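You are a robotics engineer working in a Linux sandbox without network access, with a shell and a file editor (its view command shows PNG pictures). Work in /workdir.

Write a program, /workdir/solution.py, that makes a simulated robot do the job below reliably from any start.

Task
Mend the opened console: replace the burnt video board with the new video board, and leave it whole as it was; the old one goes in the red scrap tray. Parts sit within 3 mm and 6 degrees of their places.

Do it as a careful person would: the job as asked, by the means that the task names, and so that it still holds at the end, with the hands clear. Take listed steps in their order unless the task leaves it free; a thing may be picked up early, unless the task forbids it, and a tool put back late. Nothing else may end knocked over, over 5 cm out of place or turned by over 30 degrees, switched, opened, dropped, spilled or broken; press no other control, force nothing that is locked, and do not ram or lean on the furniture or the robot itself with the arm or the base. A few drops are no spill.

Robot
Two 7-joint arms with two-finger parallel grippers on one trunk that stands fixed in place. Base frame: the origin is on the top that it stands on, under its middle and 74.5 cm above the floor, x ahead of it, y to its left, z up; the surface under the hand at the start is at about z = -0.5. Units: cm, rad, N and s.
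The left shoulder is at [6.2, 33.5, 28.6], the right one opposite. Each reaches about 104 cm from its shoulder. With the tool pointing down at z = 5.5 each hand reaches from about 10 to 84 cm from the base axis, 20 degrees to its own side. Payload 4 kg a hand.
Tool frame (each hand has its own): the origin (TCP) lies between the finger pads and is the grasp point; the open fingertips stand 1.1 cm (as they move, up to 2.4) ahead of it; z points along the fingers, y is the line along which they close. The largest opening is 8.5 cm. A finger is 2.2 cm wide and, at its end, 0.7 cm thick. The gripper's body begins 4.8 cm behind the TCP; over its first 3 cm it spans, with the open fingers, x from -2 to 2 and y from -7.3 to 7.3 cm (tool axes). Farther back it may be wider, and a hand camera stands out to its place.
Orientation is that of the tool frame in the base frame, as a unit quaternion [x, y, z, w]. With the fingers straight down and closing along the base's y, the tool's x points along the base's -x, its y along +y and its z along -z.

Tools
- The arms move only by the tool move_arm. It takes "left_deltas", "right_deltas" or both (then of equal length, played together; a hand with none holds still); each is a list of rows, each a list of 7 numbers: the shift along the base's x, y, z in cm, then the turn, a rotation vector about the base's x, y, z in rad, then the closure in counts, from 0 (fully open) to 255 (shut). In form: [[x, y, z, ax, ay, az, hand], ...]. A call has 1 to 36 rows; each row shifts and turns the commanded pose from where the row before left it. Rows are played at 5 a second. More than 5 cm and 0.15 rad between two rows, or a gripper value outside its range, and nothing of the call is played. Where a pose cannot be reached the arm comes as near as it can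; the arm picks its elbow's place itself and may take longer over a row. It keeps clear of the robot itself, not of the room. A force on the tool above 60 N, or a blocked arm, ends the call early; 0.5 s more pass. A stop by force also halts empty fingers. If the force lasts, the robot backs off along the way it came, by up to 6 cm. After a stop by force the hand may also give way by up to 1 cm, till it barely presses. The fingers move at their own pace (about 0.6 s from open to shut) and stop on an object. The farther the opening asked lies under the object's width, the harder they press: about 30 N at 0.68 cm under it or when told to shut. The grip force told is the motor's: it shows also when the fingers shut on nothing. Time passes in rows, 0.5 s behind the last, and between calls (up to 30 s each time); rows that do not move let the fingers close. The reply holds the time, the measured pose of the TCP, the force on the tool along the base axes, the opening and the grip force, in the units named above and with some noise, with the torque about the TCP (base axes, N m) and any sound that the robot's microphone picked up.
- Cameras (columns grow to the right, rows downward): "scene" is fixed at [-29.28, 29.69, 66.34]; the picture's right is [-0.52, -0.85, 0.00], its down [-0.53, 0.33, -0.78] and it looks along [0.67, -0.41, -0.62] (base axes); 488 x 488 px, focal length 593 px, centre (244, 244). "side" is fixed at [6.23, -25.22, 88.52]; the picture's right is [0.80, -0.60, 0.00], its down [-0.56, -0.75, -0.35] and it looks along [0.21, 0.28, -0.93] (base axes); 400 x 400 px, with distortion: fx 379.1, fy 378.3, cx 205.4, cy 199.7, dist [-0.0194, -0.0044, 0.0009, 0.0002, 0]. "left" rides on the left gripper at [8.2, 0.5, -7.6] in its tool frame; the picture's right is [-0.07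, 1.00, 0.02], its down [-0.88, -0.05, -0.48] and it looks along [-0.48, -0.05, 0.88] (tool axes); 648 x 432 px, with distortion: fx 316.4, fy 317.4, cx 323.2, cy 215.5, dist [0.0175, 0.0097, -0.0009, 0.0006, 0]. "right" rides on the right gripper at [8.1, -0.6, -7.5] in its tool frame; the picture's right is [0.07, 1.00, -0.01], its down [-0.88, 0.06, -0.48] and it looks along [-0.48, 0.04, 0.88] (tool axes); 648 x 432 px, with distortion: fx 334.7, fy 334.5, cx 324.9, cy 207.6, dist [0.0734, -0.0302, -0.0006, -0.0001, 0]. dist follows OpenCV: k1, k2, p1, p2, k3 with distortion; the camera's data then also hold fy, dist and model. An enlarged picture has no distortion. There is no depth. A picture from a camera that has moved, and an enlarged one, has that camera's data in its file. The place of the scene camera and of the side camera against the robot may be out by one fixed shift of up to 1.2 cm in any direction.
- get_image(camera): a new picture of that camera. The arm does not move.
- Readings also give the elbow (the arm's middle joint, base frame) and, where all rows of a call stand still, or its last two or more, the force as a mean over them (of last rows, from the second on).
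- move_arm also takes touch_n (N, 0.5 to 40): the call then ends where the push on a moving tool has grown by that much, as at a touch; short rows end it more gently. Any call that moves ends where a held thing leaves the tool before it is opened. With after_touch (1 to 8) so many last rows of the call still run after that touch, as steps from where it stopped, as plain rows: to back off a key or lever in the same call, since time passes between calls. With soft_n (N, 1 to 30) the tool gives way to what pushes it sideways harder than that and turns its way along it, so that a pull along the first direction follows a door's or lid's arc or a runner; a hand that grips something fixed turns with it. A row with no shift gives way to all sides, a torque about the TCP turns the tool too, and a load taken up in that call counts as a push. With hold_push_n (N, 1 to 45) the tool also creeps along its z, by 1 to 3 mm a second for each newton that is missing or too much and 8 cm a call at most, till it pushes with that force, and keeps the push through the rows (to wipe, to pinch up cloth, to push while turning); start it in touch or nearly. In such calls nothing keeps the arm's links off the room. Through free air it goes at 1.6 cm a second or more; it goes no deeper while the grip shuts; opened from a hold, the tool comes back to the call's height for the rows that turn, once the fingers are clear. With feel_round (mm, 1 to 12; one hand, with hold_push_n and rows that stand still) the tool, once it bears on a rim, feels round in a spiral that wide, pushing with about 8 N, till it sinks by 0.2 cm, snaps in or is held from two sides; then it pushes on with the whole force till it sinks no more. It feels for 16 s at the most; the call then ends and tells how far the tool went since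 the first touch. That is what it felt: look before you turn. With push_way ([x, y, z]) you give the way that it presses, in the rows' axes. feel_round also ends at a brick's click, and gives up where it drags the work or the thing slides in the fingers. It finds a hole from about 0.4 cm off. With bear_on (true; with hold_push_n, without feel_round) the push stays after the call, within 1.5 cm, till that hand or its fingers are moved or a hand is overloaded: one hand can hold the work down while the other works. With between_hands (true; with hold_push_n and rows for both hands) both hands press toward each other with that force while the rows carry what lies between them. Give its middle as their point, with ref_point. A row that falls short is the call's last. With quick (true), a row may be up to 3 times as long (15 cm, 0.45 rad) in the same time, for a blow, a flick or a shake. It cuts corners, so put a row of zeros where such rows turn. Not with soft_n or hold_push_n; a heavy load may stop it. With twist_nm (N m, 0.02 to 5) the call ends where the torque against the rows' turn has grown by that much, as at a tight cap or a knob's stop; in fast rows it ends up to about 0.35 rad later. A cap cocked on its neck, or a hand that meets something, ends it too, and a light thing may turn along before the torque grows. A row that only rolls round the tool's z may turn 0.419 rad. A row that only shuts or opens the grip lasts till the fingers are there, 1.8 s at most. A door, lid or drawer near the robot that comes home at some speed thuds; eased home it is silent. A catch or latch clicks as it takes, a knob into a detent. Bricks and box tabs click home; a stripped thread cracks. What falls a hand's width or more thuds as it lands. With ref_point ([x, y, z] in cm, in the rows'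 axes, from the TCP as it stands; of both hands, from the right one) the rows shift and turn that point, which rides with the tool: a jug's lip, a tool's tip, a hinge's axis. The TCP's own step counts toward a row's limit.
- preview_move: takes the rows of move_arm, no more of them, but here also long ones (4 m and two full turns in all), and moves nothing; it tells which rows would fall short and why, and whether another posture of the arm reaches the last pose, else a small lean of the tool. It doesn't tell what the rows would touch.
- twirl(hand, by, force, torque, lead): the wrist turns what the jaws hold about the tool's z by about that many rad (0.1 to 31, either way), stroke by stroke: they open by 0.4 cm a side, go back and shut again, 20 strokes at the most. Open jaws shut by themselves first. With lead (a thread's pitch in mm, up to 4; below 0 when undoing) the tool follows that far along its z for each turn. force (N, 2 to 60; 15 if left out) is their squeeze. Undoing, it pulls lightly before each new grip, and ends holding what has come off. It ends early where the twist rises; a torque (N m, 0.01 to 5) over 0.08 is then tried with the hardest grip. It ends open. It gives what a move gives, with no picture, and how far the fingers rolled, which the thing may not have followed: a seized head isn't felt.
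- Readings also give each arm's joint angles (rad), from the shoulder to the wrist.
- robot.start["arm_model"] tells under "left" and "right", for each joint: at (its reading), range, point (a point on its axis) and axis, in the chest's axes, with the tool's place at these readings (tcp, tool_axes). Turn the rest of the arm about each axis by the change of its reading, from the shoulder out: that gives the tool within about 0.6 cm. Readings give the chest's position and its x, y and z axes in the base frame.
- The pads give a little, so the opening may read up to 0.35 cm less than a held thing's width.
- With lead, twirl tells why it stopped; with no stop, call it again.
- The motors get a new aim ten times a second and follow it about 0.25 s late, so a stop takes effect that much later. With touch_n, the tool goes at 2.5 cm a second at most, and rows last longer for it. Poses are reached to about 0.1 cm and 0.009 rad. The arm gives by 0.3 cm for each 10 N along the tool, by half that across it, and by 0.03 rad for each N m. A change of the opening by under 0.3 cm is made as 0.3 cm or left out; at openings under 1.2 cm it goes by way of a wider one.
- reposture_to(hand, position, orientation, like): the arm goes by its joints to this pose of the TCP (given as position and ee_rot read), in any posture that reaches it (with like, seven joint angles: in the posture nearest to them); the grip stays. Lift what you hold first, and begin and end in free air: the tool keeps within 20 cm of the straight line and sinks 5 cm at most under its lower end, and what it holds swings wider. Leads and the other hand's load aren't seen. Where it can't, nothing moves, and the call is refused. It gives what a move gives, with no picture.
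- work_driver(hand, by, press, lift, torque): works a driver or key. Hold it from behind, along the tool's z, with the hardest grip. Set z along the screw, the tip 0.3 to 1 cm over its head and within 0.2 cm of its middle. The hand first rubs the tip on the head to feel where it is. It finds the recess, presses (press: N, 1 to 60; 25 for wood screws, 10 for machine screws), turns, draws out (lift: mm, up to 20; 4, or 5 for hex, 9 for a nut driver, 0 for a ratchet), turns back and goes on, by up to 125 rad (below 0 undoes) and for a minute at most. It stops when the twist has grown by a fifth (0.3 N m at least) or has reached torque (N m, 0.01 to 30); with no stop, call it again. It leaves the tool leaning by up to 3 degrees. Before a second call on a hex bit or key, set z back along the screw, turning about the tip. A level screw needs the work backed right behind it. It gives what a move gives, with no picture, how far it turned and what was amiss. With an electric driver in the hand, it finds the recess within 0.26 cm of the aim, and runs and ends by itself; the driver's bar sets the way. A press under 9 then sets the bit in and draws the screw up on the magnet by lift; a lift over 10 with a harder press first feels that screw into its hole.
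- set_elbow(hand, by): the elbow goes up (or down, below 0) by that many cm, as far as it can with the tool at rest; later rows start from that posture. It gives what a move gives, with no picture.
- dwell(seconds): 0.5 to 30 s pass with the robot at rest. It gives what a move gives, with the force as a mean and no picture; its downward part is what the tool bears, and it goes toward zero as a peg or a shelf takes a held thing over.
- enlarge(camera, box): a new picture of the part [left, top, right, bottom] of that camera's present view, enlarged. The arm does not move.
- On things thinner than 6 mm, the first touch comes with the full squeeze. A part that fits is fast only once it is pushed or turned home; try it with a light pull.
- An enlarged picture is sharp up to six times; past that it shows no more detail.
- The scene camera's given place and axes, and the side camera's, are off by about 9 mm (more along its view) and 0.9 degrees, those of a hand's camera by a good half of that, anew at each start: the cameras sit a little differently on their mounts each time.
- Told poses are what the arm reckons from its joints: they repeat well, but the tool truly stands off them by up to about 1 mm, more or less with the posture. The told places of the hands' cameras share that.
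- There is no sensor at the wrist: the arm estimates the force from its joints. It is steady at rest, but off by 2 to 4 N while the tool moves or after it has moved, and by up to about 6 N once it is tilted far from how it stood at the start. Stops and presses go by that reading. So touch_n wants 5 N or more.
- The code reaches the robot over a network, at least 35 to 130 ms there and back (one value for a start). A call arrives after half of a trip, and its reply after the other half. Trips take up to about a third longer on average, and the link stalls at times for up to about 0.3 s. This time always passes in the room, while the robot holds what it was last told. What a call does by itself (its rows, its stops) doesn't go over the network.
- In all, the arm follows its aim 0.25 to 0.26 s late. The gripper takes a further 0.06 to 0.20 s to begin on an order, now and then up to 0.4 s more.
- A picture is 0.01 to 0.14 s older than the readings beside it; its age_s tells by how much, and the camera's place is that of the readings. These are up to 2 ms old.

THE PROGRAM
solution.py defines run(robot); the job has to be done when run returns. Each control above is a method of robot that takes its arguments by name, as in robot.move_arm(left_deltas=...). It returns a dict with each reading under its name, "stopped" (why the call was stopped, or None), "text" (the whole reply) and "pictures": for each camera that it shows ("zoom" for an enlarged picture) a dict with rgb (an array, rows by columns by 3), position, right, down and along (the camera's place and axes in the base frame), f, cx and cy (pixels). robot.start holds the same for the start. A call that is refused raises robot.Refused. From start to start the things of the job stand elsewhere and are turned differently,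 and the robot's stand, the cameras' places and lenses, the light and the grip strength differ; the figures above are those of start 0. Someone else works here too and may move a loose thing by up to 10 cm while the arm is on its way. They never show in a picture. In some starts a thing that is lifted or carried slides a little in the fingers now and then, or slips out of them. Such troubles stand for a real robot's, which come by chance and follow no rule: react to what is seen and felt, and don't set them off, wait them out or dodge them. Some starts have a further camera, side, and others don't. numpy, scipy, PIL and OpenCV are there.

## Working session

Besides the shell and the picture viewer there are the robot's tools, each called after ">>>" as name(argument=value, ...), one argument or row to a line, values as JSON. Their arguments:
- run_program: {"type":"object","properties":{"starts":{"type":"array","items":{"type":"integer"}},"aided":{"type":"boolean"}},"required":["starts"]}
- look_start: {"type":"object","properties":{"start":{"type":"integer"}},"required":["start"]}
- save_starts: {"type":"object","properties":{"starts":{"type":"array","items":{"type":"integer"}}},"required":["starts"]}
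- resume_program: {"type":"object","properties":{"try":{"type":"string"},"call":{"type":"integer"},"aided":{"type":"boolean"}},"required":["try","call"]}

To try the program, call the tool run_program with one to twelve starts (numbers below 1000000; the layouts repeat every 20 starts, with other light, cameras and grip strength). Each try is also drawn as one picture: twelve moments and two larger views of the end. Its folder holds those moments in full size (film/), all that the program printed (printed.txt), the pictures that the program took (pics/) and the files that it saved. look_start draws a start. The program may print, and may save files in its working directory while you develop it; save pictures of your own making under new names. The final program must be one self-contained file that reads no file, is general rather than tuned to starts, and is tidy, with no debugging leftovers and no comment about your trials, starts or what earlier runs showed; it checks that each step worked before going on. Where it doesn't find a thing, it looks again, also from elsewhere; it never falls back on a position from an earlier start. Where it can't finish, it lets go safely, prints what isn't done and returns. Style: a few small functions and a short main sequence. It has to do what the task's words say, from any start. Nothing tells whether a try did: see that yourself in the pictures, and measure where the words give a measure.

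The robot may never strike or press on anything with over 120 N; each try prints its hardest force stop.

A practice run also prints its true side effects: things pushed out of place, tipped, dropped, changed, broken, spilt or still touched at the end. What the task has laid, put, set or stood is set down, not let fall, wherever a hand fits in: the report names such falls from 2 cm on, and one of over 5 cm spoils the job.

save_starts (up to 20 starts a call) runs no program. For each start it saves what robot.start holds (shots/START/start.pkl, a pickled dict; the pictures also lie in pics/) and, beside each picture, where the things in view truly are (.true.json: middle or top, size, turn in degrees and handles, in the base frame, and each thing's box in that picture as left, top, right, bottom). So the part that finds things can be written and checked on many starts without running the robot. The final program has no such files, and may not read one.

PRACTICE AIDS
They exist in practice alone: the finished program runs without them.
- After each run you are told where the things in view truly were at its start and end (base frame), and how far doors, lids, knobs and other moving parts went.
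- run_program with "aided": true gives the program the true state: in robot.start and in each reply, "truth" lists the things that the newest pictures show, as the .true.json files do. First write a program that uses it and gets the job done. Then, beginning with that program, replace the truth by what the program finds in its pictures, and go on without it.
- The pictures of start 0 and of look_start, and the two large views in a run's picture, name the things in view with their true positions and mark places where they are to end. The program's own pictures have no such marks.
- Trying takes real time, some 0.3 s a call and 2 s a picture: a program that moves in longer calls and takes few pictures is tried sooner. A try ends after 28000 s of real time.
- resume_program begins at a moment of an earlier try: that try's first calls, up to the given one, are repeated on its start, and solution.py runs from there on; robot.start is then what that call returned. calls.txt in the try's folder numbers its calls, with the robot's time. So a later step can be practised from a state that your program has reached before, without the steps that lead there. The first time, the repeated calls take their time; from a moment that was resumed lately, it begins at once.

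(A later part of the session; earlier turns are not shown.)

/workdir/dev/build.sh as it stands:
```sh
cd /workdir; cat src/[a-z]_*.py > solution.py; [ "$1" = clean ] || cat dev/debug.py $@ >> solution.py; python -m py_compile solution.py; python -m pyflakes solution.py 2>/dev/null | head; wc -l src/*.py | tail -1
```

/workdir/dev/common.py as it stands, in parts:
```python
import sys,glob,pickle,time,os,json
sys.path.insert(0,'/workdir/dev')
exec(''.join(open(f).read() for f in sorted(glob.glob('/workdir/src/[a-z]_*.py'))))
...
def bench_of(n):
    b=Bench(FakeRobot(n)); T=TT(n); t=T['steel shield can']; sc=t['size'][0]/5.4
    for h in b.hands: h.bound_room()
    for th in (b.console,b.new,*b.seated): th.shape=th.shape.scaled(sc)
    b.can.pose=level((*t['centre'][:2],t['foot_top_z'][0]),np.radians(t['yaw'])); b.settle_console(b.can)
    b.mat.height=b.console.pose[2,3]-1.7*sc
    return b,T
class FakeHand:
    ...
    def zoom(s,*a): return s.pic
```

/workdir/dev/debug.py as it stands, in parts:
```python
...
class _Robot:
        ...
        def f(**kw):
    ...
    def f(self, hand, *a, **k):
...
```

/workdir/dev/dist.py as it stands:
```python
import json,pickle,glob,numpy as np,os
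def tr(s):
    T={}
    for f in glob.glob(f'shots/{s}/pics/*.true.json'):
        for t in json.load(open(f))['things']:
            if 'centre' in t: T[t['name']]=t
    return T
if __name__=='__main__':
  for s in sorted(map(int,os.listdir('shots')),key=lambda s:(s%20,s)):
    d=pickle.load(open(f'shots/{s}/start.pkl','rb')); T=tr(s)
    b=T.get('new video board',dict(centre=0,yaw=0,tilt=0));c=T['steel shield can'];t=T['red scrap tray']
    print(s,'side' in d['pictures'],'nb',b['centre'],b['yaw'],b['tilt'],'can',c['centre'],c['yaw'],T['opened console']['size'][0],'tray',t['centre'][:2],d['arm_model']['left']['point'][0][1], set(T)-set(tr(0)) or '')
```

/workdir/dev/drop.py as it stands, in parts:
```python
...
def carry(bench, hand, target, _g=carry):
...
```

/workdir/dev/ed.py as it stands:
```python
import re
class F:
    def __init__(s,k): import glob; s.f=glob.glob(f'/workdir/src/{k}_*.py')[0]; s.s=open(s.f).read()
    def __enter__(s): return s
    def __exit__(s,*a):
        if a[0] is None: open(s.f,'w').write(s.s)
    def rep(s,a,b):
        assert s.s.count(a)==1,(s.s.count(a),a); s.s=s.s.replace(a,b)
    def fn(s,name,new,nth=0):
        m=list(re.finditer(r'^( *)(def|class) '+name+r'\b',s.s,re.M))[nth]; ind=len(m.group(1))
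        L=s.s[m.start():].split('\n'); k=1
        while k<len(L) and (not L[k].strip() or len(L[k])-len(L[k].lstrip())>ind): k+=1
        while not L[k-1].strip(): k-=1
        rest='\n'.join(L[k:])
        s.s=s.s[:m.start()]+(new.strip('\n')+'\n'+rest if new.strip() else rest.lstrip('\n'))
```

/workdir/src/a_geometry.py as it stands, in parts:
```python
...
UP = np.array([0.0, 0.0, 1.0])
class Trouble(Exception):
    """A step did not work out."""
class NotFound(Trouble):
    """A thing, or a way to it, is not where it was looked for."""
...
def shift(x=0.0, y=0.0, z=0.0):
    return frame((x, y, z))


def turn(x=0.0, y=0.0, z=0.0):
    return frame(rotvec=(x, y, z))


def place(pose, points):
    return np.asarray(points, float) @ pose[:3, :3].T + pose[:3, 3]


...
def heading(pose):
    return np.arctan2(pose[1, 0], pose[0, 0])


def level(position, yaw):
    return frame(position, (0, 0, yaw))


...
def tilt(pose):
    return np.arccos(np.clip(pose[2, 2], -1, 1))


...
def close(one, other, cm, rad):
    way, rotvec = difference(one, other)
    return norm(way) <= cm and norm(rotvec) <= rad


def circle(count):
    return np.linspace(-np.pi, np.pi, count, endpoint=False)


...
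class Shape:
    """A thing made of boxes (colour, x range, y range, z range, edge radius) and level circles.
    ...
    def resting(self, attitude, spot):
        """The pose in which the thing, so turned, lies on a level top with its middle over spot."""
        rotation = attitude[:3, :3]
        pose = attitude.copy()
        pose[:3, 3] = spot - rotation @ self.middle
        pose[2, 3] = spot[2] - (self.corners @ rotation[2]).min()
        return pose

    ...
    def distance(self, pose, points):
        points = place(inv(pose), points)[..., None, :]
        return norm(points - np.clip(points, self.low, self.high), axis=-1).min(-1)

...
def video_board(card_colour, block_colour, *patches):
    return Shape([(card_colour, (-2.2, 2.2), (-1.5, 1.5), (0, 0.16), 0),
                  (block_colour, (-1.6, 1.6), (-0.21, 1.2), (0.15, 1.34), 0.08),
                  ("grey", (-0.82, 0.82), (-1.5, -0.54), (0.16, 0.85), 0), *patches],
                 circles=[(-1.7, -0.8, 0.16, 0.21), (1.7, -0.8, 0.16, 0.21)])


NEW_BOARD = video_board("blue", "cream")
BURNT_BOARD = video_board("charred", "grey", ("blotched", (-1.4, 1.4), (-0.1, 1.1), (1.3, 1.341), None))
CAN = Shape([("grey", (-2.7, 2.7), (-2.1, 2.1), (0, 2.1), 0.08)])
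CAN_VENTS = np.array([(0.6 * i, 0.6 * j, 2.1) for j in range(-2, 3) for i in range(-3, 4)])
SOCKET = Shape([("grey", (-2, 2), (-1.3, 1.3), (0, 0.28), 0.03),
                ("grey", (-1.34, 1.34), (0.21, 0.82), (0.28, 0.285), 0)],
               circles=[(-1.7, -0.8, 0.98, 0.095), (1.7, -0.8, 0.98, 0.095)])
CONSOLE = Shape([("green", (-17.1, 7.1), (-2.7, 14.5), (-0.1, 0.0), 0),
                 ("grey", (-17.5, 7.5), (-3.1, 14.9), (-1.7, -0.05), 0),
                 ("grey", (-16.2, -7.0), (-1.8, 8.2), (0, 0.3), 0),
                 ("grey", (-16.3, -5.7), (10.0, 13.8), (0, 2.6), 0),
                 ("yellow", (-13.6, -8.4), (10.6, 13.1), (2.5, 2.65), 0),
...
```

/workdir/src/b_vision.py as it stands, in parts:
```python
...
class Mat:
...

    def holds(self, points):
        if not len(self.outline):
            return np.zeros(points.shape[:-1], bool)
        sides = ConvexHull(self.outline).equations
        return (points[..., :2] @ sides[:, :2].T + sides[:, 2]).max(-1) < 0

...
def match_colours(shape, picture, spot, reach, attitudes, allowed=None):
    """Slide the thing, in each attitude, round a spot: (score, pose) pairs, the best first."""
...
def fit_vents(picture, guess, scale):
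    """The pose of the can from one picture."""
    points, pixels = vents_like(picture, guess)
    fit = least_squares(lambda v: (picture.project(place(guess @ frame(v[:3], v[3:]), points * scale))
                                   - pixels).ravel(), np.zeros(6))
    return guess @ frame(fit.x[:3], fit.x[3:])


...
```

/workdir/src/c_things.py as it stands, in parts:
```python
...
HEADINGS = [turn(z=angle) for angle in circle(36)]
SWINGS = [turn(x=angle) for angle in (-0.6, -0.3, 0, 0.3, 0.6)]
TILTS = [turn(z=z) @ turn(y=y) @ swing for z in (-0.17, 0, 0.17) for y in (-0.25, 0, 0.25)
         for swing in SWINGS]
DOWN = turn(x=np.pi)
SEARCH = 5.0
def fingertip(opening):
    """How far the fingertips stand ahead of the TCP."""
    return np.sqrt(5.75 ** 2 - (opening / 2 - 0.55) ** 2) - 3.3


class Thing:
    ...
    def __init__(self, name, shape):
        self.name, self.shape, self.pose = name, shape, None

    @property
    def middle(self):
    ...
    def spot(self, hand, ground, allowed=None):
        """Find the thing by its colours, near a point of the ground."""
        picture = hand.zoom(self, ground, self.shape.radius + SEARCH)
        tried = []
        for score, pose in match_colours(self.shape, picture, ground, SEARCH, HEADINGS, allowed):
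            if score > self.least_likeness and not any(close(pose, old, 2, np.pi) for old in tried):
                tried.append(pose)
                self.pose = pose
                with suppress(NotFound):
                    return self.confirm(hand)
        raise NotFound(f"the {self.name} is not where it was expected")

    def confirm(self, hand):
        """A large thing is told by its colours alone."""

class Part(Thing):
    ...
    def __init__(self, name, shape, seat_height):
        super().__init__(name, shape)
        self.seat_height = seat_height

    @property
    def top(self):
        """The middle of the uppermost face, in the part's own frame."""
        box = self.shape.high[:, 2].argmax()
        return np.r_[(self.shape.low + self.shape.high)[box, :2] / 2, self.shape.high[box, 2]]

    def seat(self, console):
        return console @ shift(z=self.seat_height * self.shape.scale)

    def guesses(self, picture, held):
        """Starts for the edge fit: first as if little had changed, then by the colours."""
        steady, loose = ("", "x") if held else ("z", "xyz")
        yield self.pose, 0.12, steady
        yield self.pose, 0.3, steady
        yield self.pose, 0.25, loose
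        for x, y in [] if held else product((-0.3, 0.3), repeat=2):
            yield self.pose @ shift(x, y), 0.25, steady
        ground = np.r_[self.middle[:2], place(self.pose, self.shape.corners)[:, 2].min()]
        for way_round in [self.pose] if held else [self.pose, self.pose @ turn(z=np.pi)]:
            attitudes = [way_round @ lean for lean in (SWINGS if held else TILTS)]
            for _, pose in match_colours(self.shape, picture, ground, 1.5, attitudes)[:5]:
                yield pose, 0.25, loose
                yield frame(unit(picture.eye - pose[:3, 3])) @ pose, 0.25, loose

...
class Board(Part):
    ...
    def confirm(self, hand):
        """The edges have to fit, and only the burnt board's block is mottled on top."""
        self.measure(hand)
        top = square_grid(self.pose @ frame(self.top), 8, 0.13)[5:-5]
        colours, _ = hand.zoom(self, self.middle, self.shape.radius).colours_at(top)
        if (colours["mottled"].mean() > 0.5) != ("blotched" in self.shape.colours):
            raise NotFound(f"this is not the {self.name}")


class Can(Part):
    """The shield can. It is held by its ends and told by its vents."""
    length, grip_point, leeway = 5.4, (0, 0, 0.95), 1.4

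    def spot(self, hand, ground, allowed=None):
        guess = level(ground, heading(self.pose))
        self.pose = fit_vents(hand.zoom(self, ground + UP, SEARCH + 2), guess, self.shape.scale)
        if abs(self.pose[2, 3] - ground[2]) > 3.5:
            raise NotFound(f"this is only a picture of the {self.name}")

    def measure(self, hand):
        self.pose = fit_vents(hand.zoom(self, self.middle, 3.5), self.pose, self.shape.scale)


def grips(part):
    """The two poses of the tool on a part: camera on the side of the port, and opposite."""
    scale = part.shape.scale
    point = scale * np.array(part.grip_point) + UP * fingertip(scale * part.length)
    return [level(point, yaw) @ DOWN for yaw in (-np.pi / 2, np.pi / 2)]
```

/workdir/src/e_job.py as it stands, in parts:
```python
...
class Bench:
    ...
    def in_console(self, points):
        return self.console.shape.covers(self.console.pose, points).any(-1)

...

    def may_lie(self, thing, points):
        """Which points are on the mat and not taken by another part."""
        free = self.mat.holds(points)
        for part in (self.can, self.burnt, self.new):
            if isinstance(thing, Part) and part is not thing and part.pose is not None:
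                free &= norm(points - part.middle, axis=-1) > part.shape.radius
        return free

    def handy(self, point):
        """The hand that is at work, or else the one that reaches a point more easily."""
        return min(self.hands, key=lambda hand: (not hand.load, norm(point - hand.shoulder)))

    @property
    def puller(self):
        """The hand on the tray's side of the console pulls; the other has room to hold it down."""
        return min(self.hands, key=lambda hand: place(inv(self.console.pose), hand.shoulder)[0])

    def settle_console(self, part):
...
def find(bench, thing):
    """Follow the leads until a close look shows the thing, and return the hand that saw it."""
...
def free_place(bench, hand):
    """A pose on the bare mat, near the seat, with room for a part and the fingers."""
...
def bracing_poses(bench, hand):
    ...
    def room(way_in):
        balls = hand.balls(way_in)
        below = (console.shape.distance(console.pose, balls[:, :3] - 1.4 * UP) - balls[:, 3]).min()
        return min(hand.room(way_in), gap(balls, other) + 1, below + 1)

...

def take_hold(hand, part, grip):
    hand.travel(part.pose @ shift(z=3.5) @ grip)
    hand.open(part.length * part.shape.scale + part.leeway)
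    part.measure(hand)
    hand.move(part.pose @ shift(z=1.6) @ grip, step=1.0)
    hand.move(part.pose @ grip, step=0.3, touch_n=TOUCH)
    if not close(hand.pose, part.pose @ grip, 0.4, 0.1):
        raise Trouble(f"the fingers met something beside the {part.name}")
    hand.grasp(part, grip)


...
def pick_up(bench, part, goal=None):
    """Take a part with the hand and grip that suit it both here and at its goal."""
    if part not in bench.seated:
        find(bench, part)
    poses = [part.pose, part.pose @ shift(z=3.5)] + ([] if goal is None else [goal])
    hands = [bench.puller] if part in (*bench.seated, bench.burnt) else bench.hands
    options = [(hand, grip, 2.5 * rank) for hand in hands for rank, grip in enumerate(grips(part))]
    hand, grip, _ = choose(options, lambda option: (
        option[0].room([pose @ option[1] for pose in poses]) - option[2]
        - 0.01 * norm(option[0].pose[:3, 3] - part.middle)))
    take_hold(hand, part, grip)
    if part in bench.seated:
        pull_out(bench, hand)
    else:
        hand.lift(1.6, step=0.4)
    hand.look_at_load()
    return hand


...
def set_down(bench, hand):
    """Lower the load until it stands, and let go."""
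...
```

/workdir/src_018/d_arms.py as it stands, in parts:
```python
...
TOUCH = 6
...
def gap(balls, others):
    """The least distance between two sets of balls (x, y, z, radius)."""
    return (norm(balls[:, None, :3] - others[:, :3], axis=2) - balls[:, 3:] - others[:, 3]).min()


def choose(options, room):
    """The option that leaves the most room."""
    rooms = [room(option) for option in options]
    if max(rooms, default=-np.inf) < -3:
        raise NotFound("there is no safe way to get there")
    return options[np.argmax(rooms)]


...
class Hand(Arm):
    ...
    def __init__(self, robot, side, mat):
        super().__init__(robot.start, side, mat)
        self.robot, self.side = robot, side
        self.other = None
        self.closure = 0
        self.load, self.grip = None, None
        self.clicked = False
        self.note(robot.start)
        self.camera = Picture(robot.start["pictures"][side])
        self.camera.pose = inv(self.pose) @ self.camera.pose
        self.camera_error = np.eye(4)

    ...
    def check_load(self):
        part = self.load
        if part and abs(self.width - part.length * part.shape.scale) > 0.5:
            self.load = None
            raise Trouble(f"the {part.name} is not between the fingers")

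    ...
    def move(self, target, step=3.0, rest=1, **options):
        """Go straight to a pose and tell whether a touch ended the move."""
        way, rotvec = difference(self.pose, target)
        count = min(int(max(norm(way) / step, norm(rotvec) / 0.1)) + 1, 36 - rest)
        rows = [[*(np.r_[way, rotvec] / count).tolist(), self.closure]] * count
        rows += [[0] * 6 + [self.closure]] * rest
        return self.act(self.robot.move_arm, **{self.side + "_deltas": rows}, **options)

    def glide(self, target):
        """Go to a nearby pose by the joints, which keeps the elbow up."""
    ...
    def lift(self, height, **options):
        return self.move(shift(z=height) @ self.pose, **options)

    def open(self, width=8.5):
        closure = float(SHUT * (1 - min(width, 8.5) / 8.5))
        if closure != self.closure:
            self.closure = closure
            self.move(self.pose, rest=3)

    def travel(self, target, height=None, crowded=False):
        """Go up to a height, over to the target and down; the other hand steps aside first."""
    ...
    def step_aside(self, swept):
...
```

View /tmp/a.png

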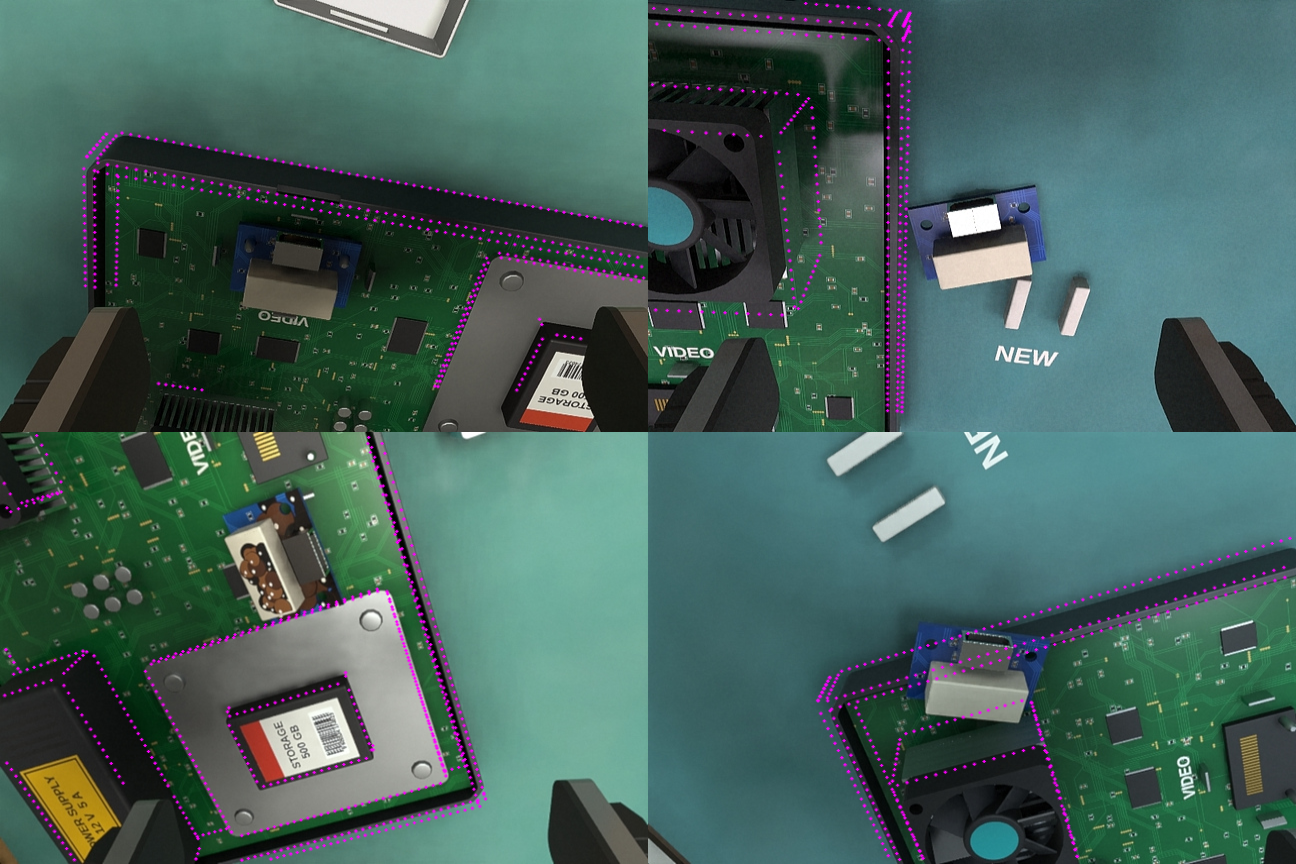

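```bash
cd /workdir; cp -r src src_022; cat > /tmp/e.py <<'E'
import sys; sys.path.insert(0,'/workdir/dev')
from ed import F
with F('a') as f:
    f.rep('''BURNT_BOARD = video_board("charred", "grey", ("blotched", (-1.4, 1.4), (-0.1, 1.1), (1.3, 1.341), None))
CAN = Shape([("grey", (-2.7, 2.7), (-2.1, 2.1), (0, 2.1), 0.08)])
''','''BURNT_BOARD = video_board("charred", "grey",
                          ("blotched", (-1.4, 1.4), (-0.1, 1.1), (1.3, 1.341), None),
                          ("blue", (-2.2, 2.2), (-1.5, 1.5), (-0.001, 0), None))
CAN = Shape([("grey", (-2.7, 2.7), (-2.1, 2.1), (0, 2.1), 0.08),
             ("mottled", (-2.7, 2.7), (-2.1, 2.1), (-0.001, 0), None),
             ("grey", (-2.3, 2.3), (-1.7, 1.7), (-0.002, 0), None)])
''')
    f.rep('''                 ("grey", (-16.2, -7.0), (-1.8, 8.2), (0, 0.3), 0),
''','''                 *[("grey", (x, x + 0.3), (-3.1, 14.9), (0, 0.6), 0) for x in (-17.5, 7.2)],
                 *[("grey", (-17.5, 7.5), (y, y + 0.3), (0, 0.6), 0) for y in (-3.1, 14.6)],
                 ("grey", (-16.2, -7.0), (-1.8, 8.2), (0, 0.3), 0),
                 ("grey", (-13.4, -9.8), (0.7, 5.7), (0, 1.1), 0),
''')
with F('b') as f:
    f.rep('def holds(self, points):','def holds(self, points, rim=0.0):')
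    f.rep('sides[:, 2]).max(-1) < 0','sides[:, 2]).max(-1) < rim')
with F('c') as f:
    f.rep('''SWINGS = [turn(x=angle) for angle in (-0.6, -0.3, 0, 0.3, 0.6)]
TILTS = [turn(z=z) @ turn(y=y) @ swing for z in (-0.17, 0, 0.17) for y in (-0.25, 0, 0.25)
         for swing in SWINGS]
''','''FACES = [turn(x=quarters * np.pi / 2) for quarters in (0, -2, -1, 1)]
LEANS = (0, -0.3, 0.3, -0.6, 0.6)
SWINGS = [turn(x=x) for x in LEANS]
TILTS = [turn(z=z) @ turn(y=y) @ swing for z in (-0.2, 0, 0.2) for y in LEANS for swing in SWINGS]
''')
    f.rep('''        self.name, self.shape, self.pose = name, shape, None
''','''        self.name, self.shape, self.pose = name, shape, None
        self.fallen = False
''')
    f.fn('spot','''
    def spot(self, hand, ground, allowed):
        """Find the thing by its colours, near a point of the ground; if it fell, on any face."""
        picture = hand.zoom(self, ground, self.shape.radius + SEARCH)
        for face in FACES if self.fallen else FACES[:1]:
            attitudes, tried = [yaw @ face for yaw in HEADINGS], []
            for score, pose in match_colours(self.shape, picture, ground, SEARCH, attitudes, allowed):
                if score > self.least_likeness and not any(close(pose, old, 2.5, 4) for old in tried):
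                    tried.append(pose)
                    self.pose = pose
                    with suppress(NotFound):
                        return self.confirm(hand)
        raise NotFound(f"the {self.name} is not where it was expected")
''')
    f.rep('''        self.seat_height = seat_height
''','''        self.seat_height = seat_height
        self.blocked = []

    @property
    def quarters(self):
        """By how many quarter turns about its length the part has tipped over, from -2 to 1."""
        return round(np.arctan2(self.pose[2, 1], self.pose[2, 2]) / (np.pi / 2) + 2) % 4 - 2
''')
    f.rep('[self.pose, self.pose @ turn(z=np.pi)]','[self.pose, turn(z=np.pi) @ self.pose]')
    f.rep('''        self.pose = pose


class Board''','''        self.pose = pose

    def confirm(self, hand):
        self.measure(hand)


class Board''')
    f.rep('''        if (colours["mottled"].mean() > 0.5) != ("blotched" in self.shape.colours):''','''        mottled = colours["mottled"].mean() > 0.5
        if not self.quarters and mottled != ("blotched" in self.shape.colours):''')
    f.fn('Can','''
class Can(Part):
    """The shield can. It is held by its ends and, while upright, told by its vents."""
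    length, grip_point, leeway = 5.4, (0, 0, 0.95), 1.4

    def spot(self, hand, ground, allowed):
        with suppress(NotFound):
            picture = hand.zoom(self, ground + UP, SEARCH + 2)
            self.pose = fit_vents(picture, level(ground, heading(self.pose)), self.shape.scale)
            if abs(self.pose[2, 3] - ground[2]) < 3.5:  # else it is the can shown on the leaflet
                return
        super().spot(hand, ground, allowed)

    def measure(self, hand):
        if self.quarters:
            super().measure(hand)
        else:
            self.pose = fit_vents(hand.zoom(self, self.middle, 3.5), self.pose, self.shape.scale)
''')
    f.fn('grips','''
def pinch(point, span, yaw, lean=0.0, slide=0.0):
    """The pose of the tool whose fingertips close on a span about a point."""
    return level(point, yaw) @ turn(y=lean) @ shift(slide, 0, fingertip(span)) @ DOWN


def grips(part):
    """The two proper poses of the tool on a part: camera on the side of the port, and opposite."""
    scale = part.shape.scale
    return [pinch(scale * np.array(part.grip_point), scale * part.length, yaw)
            for yaw in (-np.pi / 2, np.pi / 2)]


def makeshift_grips(part):
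    """(pose of the tool, span) pairs that pinch the uppermost rim of a part, on any face."""
    face = turn(x=part.quarters * np.pi / 2)
    corners = place(face, part.shape.corners)
    floor = corners[:, 2].max() - part.top[2] / 3
    rim = corners[corners[:, 2] > floor, :2]
    middle, spans = np.r_[(rim.min(0) + rim.max(0)) / 2, floor], np.ptp(rim, axis=0)[[1, 0, 1, 0]]
    return [(inv(face) @ pinch(middle, span, yaw, lean, slide), span)
            for slide in (0, -0.7, 0.7) for lean in LEANS[:3] for yaw, span in zip(circle(4), spans)]
''')
with F('d') as f:
    f.rep('self.load, self.grip = None, None','self.load, self.grip, self.span = None, None, None')
    f.rep('''        if part and abs(self.width - part.length * part.shape.scale) > 0.5:
            self.load = None
''','''        if part and abs(self.width - self.span) > 0.5:
            self.load, part.fallen = None, True
''')
    f.fn('grasp','''
    def grasp(self, part, grip, span):
        self.open(0)
        self.load, self.grip, self.span = part, grip, span
        self.check_load()
''')
    f.rep('''def choose(options, room):''','''def finger_balls(pose, opening):
    """Balls that cover the fingers, which grow thicker toward the hand."""
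    middles = [(x, side * (opening / 2 + max(0.35, back / 2 - 0.5)), fingertip(opening) - back)
               for x in (-0.75, 0, 0.75) for side in (-1, 1) for back in np.arange(0.35, 4, 0.6)]
    return np.c_[place(pose, middles), np.full(len(middles), 0.35)]


def choose(options, room):''')
with F('e') as f:
    f.fn('may_lie','''
    def may_lie(self, thing, points):
        """Which points are on the mat, after a fall also beside it, and not taken by another part."""
        free = self.mat.holds(points, 7 * thing.fallen)
        for part in (self.can, self.burnt, self.new):
            if isinstance(thing, Part) and part is not thing and part.pose is not None:
                free &= norm(points - part.middle, axis=-1) > part.shape.radius
        return free & ~self.in_console(points) if thing is self.can else free

    def clearance(self, balls):
        return (self.console.shape.distance(self.console.pose, balls[:, :3]) - balls[:, 3]).min()

    def room(self, hand, poses, opening):
        """The arm's room in these poses, with the hand and its open fingers off the console."""
        balls = np.concatenate([hand.balls(poses)] + [finger_balls(pose, opening) for pose in poses])
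        return min(hand.room(poses), 8 * self.clearance(balls) - 1)
''')
    f.rep('''        below = (console.shape.distance(console.pose, balls[:, :3] - 1.4 * UP) - balls[:, 3]).min()
        return min(hand.room(way_in), gap(balls, other) + 1, below + 1)''','''        return min(hand.room(way_in), gap(balls, other) + 1, bench.clearance(balls - (0, 0, 1.4, 0)) + 1)''')
    f.fn('take_hold','''
def take_hold(hand, part, grip, span):
    hand.travel(part.pose @ grip @ shift(z=-3.5))
    hand.open(span + part.leeway)
    part.measure(hand)
    hand.move(part.pose @ grip @ shift(z=-1.6), step=1.0)
    hand.move(part.pose @ grip, step=0.3, touch_n=TOUCH)
    if not close(hand.pose, part.pose @ grip, 0.4, 0.1):
        part.blocked.append(part.pose @ grip)
        raise Trouble(f"the fingers met something beside the {part.name}")
    hand.grasp(part, grip, span)
    part.blocked.clear()


def rolling_poses(point, span, yaw):
    """The tool leaning a quarter turn apart, with the middle of its pads low over a point."""
    return [pinch(point + 1.6 * UP, span, yaw, lean) @ shift(z=0.9) for lean in (-0.9, 0.67)]


def roll_upright(bench, hand, part, way):
    """Take a tipped part by its ends and give it a quarter turn; way (1, -1) is the camera's side."""
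    span, ground = np.ptp(part.shape.corners[:, 0]), bench.ground(part, part.middle)
    poses = rolling_poses(ground, span, heading(part.pose) + way * np.pi / 2)
    before, after = poses[::way * np.sign(part.quarters)]
    hand.travel(shift(z=4) @ before, bench.mat.height + 8)
    hand.open(span + part.leeway)
    hand.move(before, step=0.4, touch_n=2 * TOUCH)
    hand.grasp(part, inv(part.pose) @ hand.pose, span)
    hand.lift(2, step=0.5)
    hand.other.step_aside(hand.balls(poses))
    hand.glide(shift(z=2) @ after)
    set_down(bench, hand)


def put_right(bench, part):
    """Move a part that lies hemmed in or tipped over to a free place, and stand it upright."""
    hand = bench.handy(part.middle)
    spot = free_place(bench, hand)
    face, length = turn(x=part.quarters * np.pi / 2), np.ptp(part.shape.corners[:, 0])

    def room_here(option):
        pose, opening = part.pose @ option[0], option[1] + part.leeway
        return (bench.room(hand, [pose, pose @ shift(z=-3.5)], opening) - 2 * tilt(pose @ DOWN)
                - sum(close(pose, old, 1, 0.2) for old in part.blocked))

    def room_there(option):
        goal, way = option
        rolling = rolling_poses(spot[:3, 3], length, heading(goal) + way * np.pi / 2)
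        return bench.room(hand, [goal @ grip] + rolling * bool(part.quarters), length + part.leeway)

    grip, span = choose(makeshift_grips(part), room_here)
    goals = [part.shape.resting(spot @ turn(z=yaw) @ face, spot[:3, 3]) for yaw in circle(24)]
    goal, way = choose(list(product(goals, (1, -1))), room_there)
    take_hold(hand, part, grip, span)
    hand.lift(1.6, step=0.4)
    carry(bench, hand, goal @ grip)
    set_down(bench, hand)
    for _ in range(abs(part.quarters)):
        roll_upright(bench, hand, part, way)
    find(bench, part)
    if part.quarters:
        raise Trouble(f"the {part.name} is still not upright")
''')
    f.rep('''        find(bench, part)
    poses = [part.pose''','''        find(bench, part)
        if part.blocked or tilt(part.pose) > 0.45:
            put_right(bench, part)
    poses = [part.pose''')
    f.rep('take_hold(hand, part, grip)\n','take_hold(hand, part, grip, part.length * part.shape.scale)\n')
E
python /tmp/e.py; sh dev/build.sh; cat > /tmp/t.py <<'E'
exec(open('/workdir/dev/common.py').read())
for n in range(20):
    b,T=bench_of(n); seat=shift(z=b.mat.height-b.console.pose[2,3])@b.console.pose; out=[]
    for X,Y in ((0,-7),(14,-2),(20,6)):
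        spot=seat@shift(X,Y)
        for h in b.hands:
            r=[b.room(h,rolling_poses(spot[:3,3],5.4,heading(spot)+y),6.8) for y in circle(24)]
            out.append('%s%4.1f/%2d'%('*' if h is b.handy(spot[:3,3]) else ' ',max(r),sum(x>0 for x in r)))
    print(n,*out)
E
python /tmp/t.py
```

```text
 1398 total
0  -1.0/ 0 *-4.0/ 0  -0.6/ 0 *-3.4/ 0  -3.8/ 0 *-2.1/ 0
1  -1.8/ 0 *-3.1/ 0  -1.9/ 0 *-1.3/ 0  -9.0/ 0 *-0.7/ 0
2  -1.0/ 0 *-2.6/ 0   0.5/ 1 *-3.8/ 0  -4.1/ 0 *-2.4/ 0
3  -1.5/ 0 *-1.9/ 0   1.1/ 1 *-3.2/ 0  -2.4/ 0 *-2.5/ 0
4  -1.8/ 0 *-3.1/ 0   1.5/ 2 *-2.2/ 0   1.6/ 2 *-0.8/ 0
5  -1.8/ 0 *-3.8/ 0   0.2/ 1 *-1.7/ 0  -14.6/ 0 *-1.0/ 0
6  -2.6/ 0 *-3.3/ 0   1.0/ 1 *-2.1/ 0  -1.9/ 0 *-1.5/ 0
7  -1.8/ 0 *-2.2/ 0   0.0/ 2 *-2.3/ 0  -2.7/ 0 *-2.5/ 0
8   0.5/ 1 *-2.6/ 0  -1.4/ 0 *-2.1/ 0  -7.2/ 0 *-2.4/ 0
9  -2.0/ 0 *-3.8/ 0  -2.0/ 0 *-2.3/ 0  -5.6/ 0 *-2.2/ 0
10  -1.0/ 0 *-3.1/ 0   1.4/ 4 *-2.0/ 0  -2.1/ 0 *-1.0/ 0
11 *-2.6/ 0  -3.8/ 0 *-0.9/ 0   0.9/ 1   0.5/ 2 *-0.8/ 0
12  -1.9/ 0 *-3.6/ 0  -2.5/ 0 *-4.0/ 0  -2.0/ 0 *-2.3/ 0
13  -1.5/ 0 *-3.4/ 0  -1.6/ 0 *-2.1/ 0  -6.6/ 0 *-3.0/ 0
14  -2.0/ 0 *-3.8/ 0   2.0/ 1 *-1.1/ 0  -21.2/ 0 * 0.6/ 1
15  -2.4/ 0 *-2.4/ 0   1.1/ 2 *-3.1/ 0   1.2/ 1 *-2.7/ 0
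16  -0.0/ 0 *-1.9/ 0   0.6/ 1 *-2.9/ 0  -0.3/ 0 *-3.5/ 0
17   0.6/ 1 *-2.2/ 0  -0.1/ 0 *-2.0/ 0  -3.7/ 0 *-2.7/ 0
18 *-2.1/ 0  -5.8/ 0 *-2.8/ 0   1.2/ 1 *-1.1/ 0  -0.3/ 0
19  -2.2/ 0 *-2.6/ 0   0.3/ 1 *-3.6/ 0  -2.9/ 0 *-2.8/ 0
```

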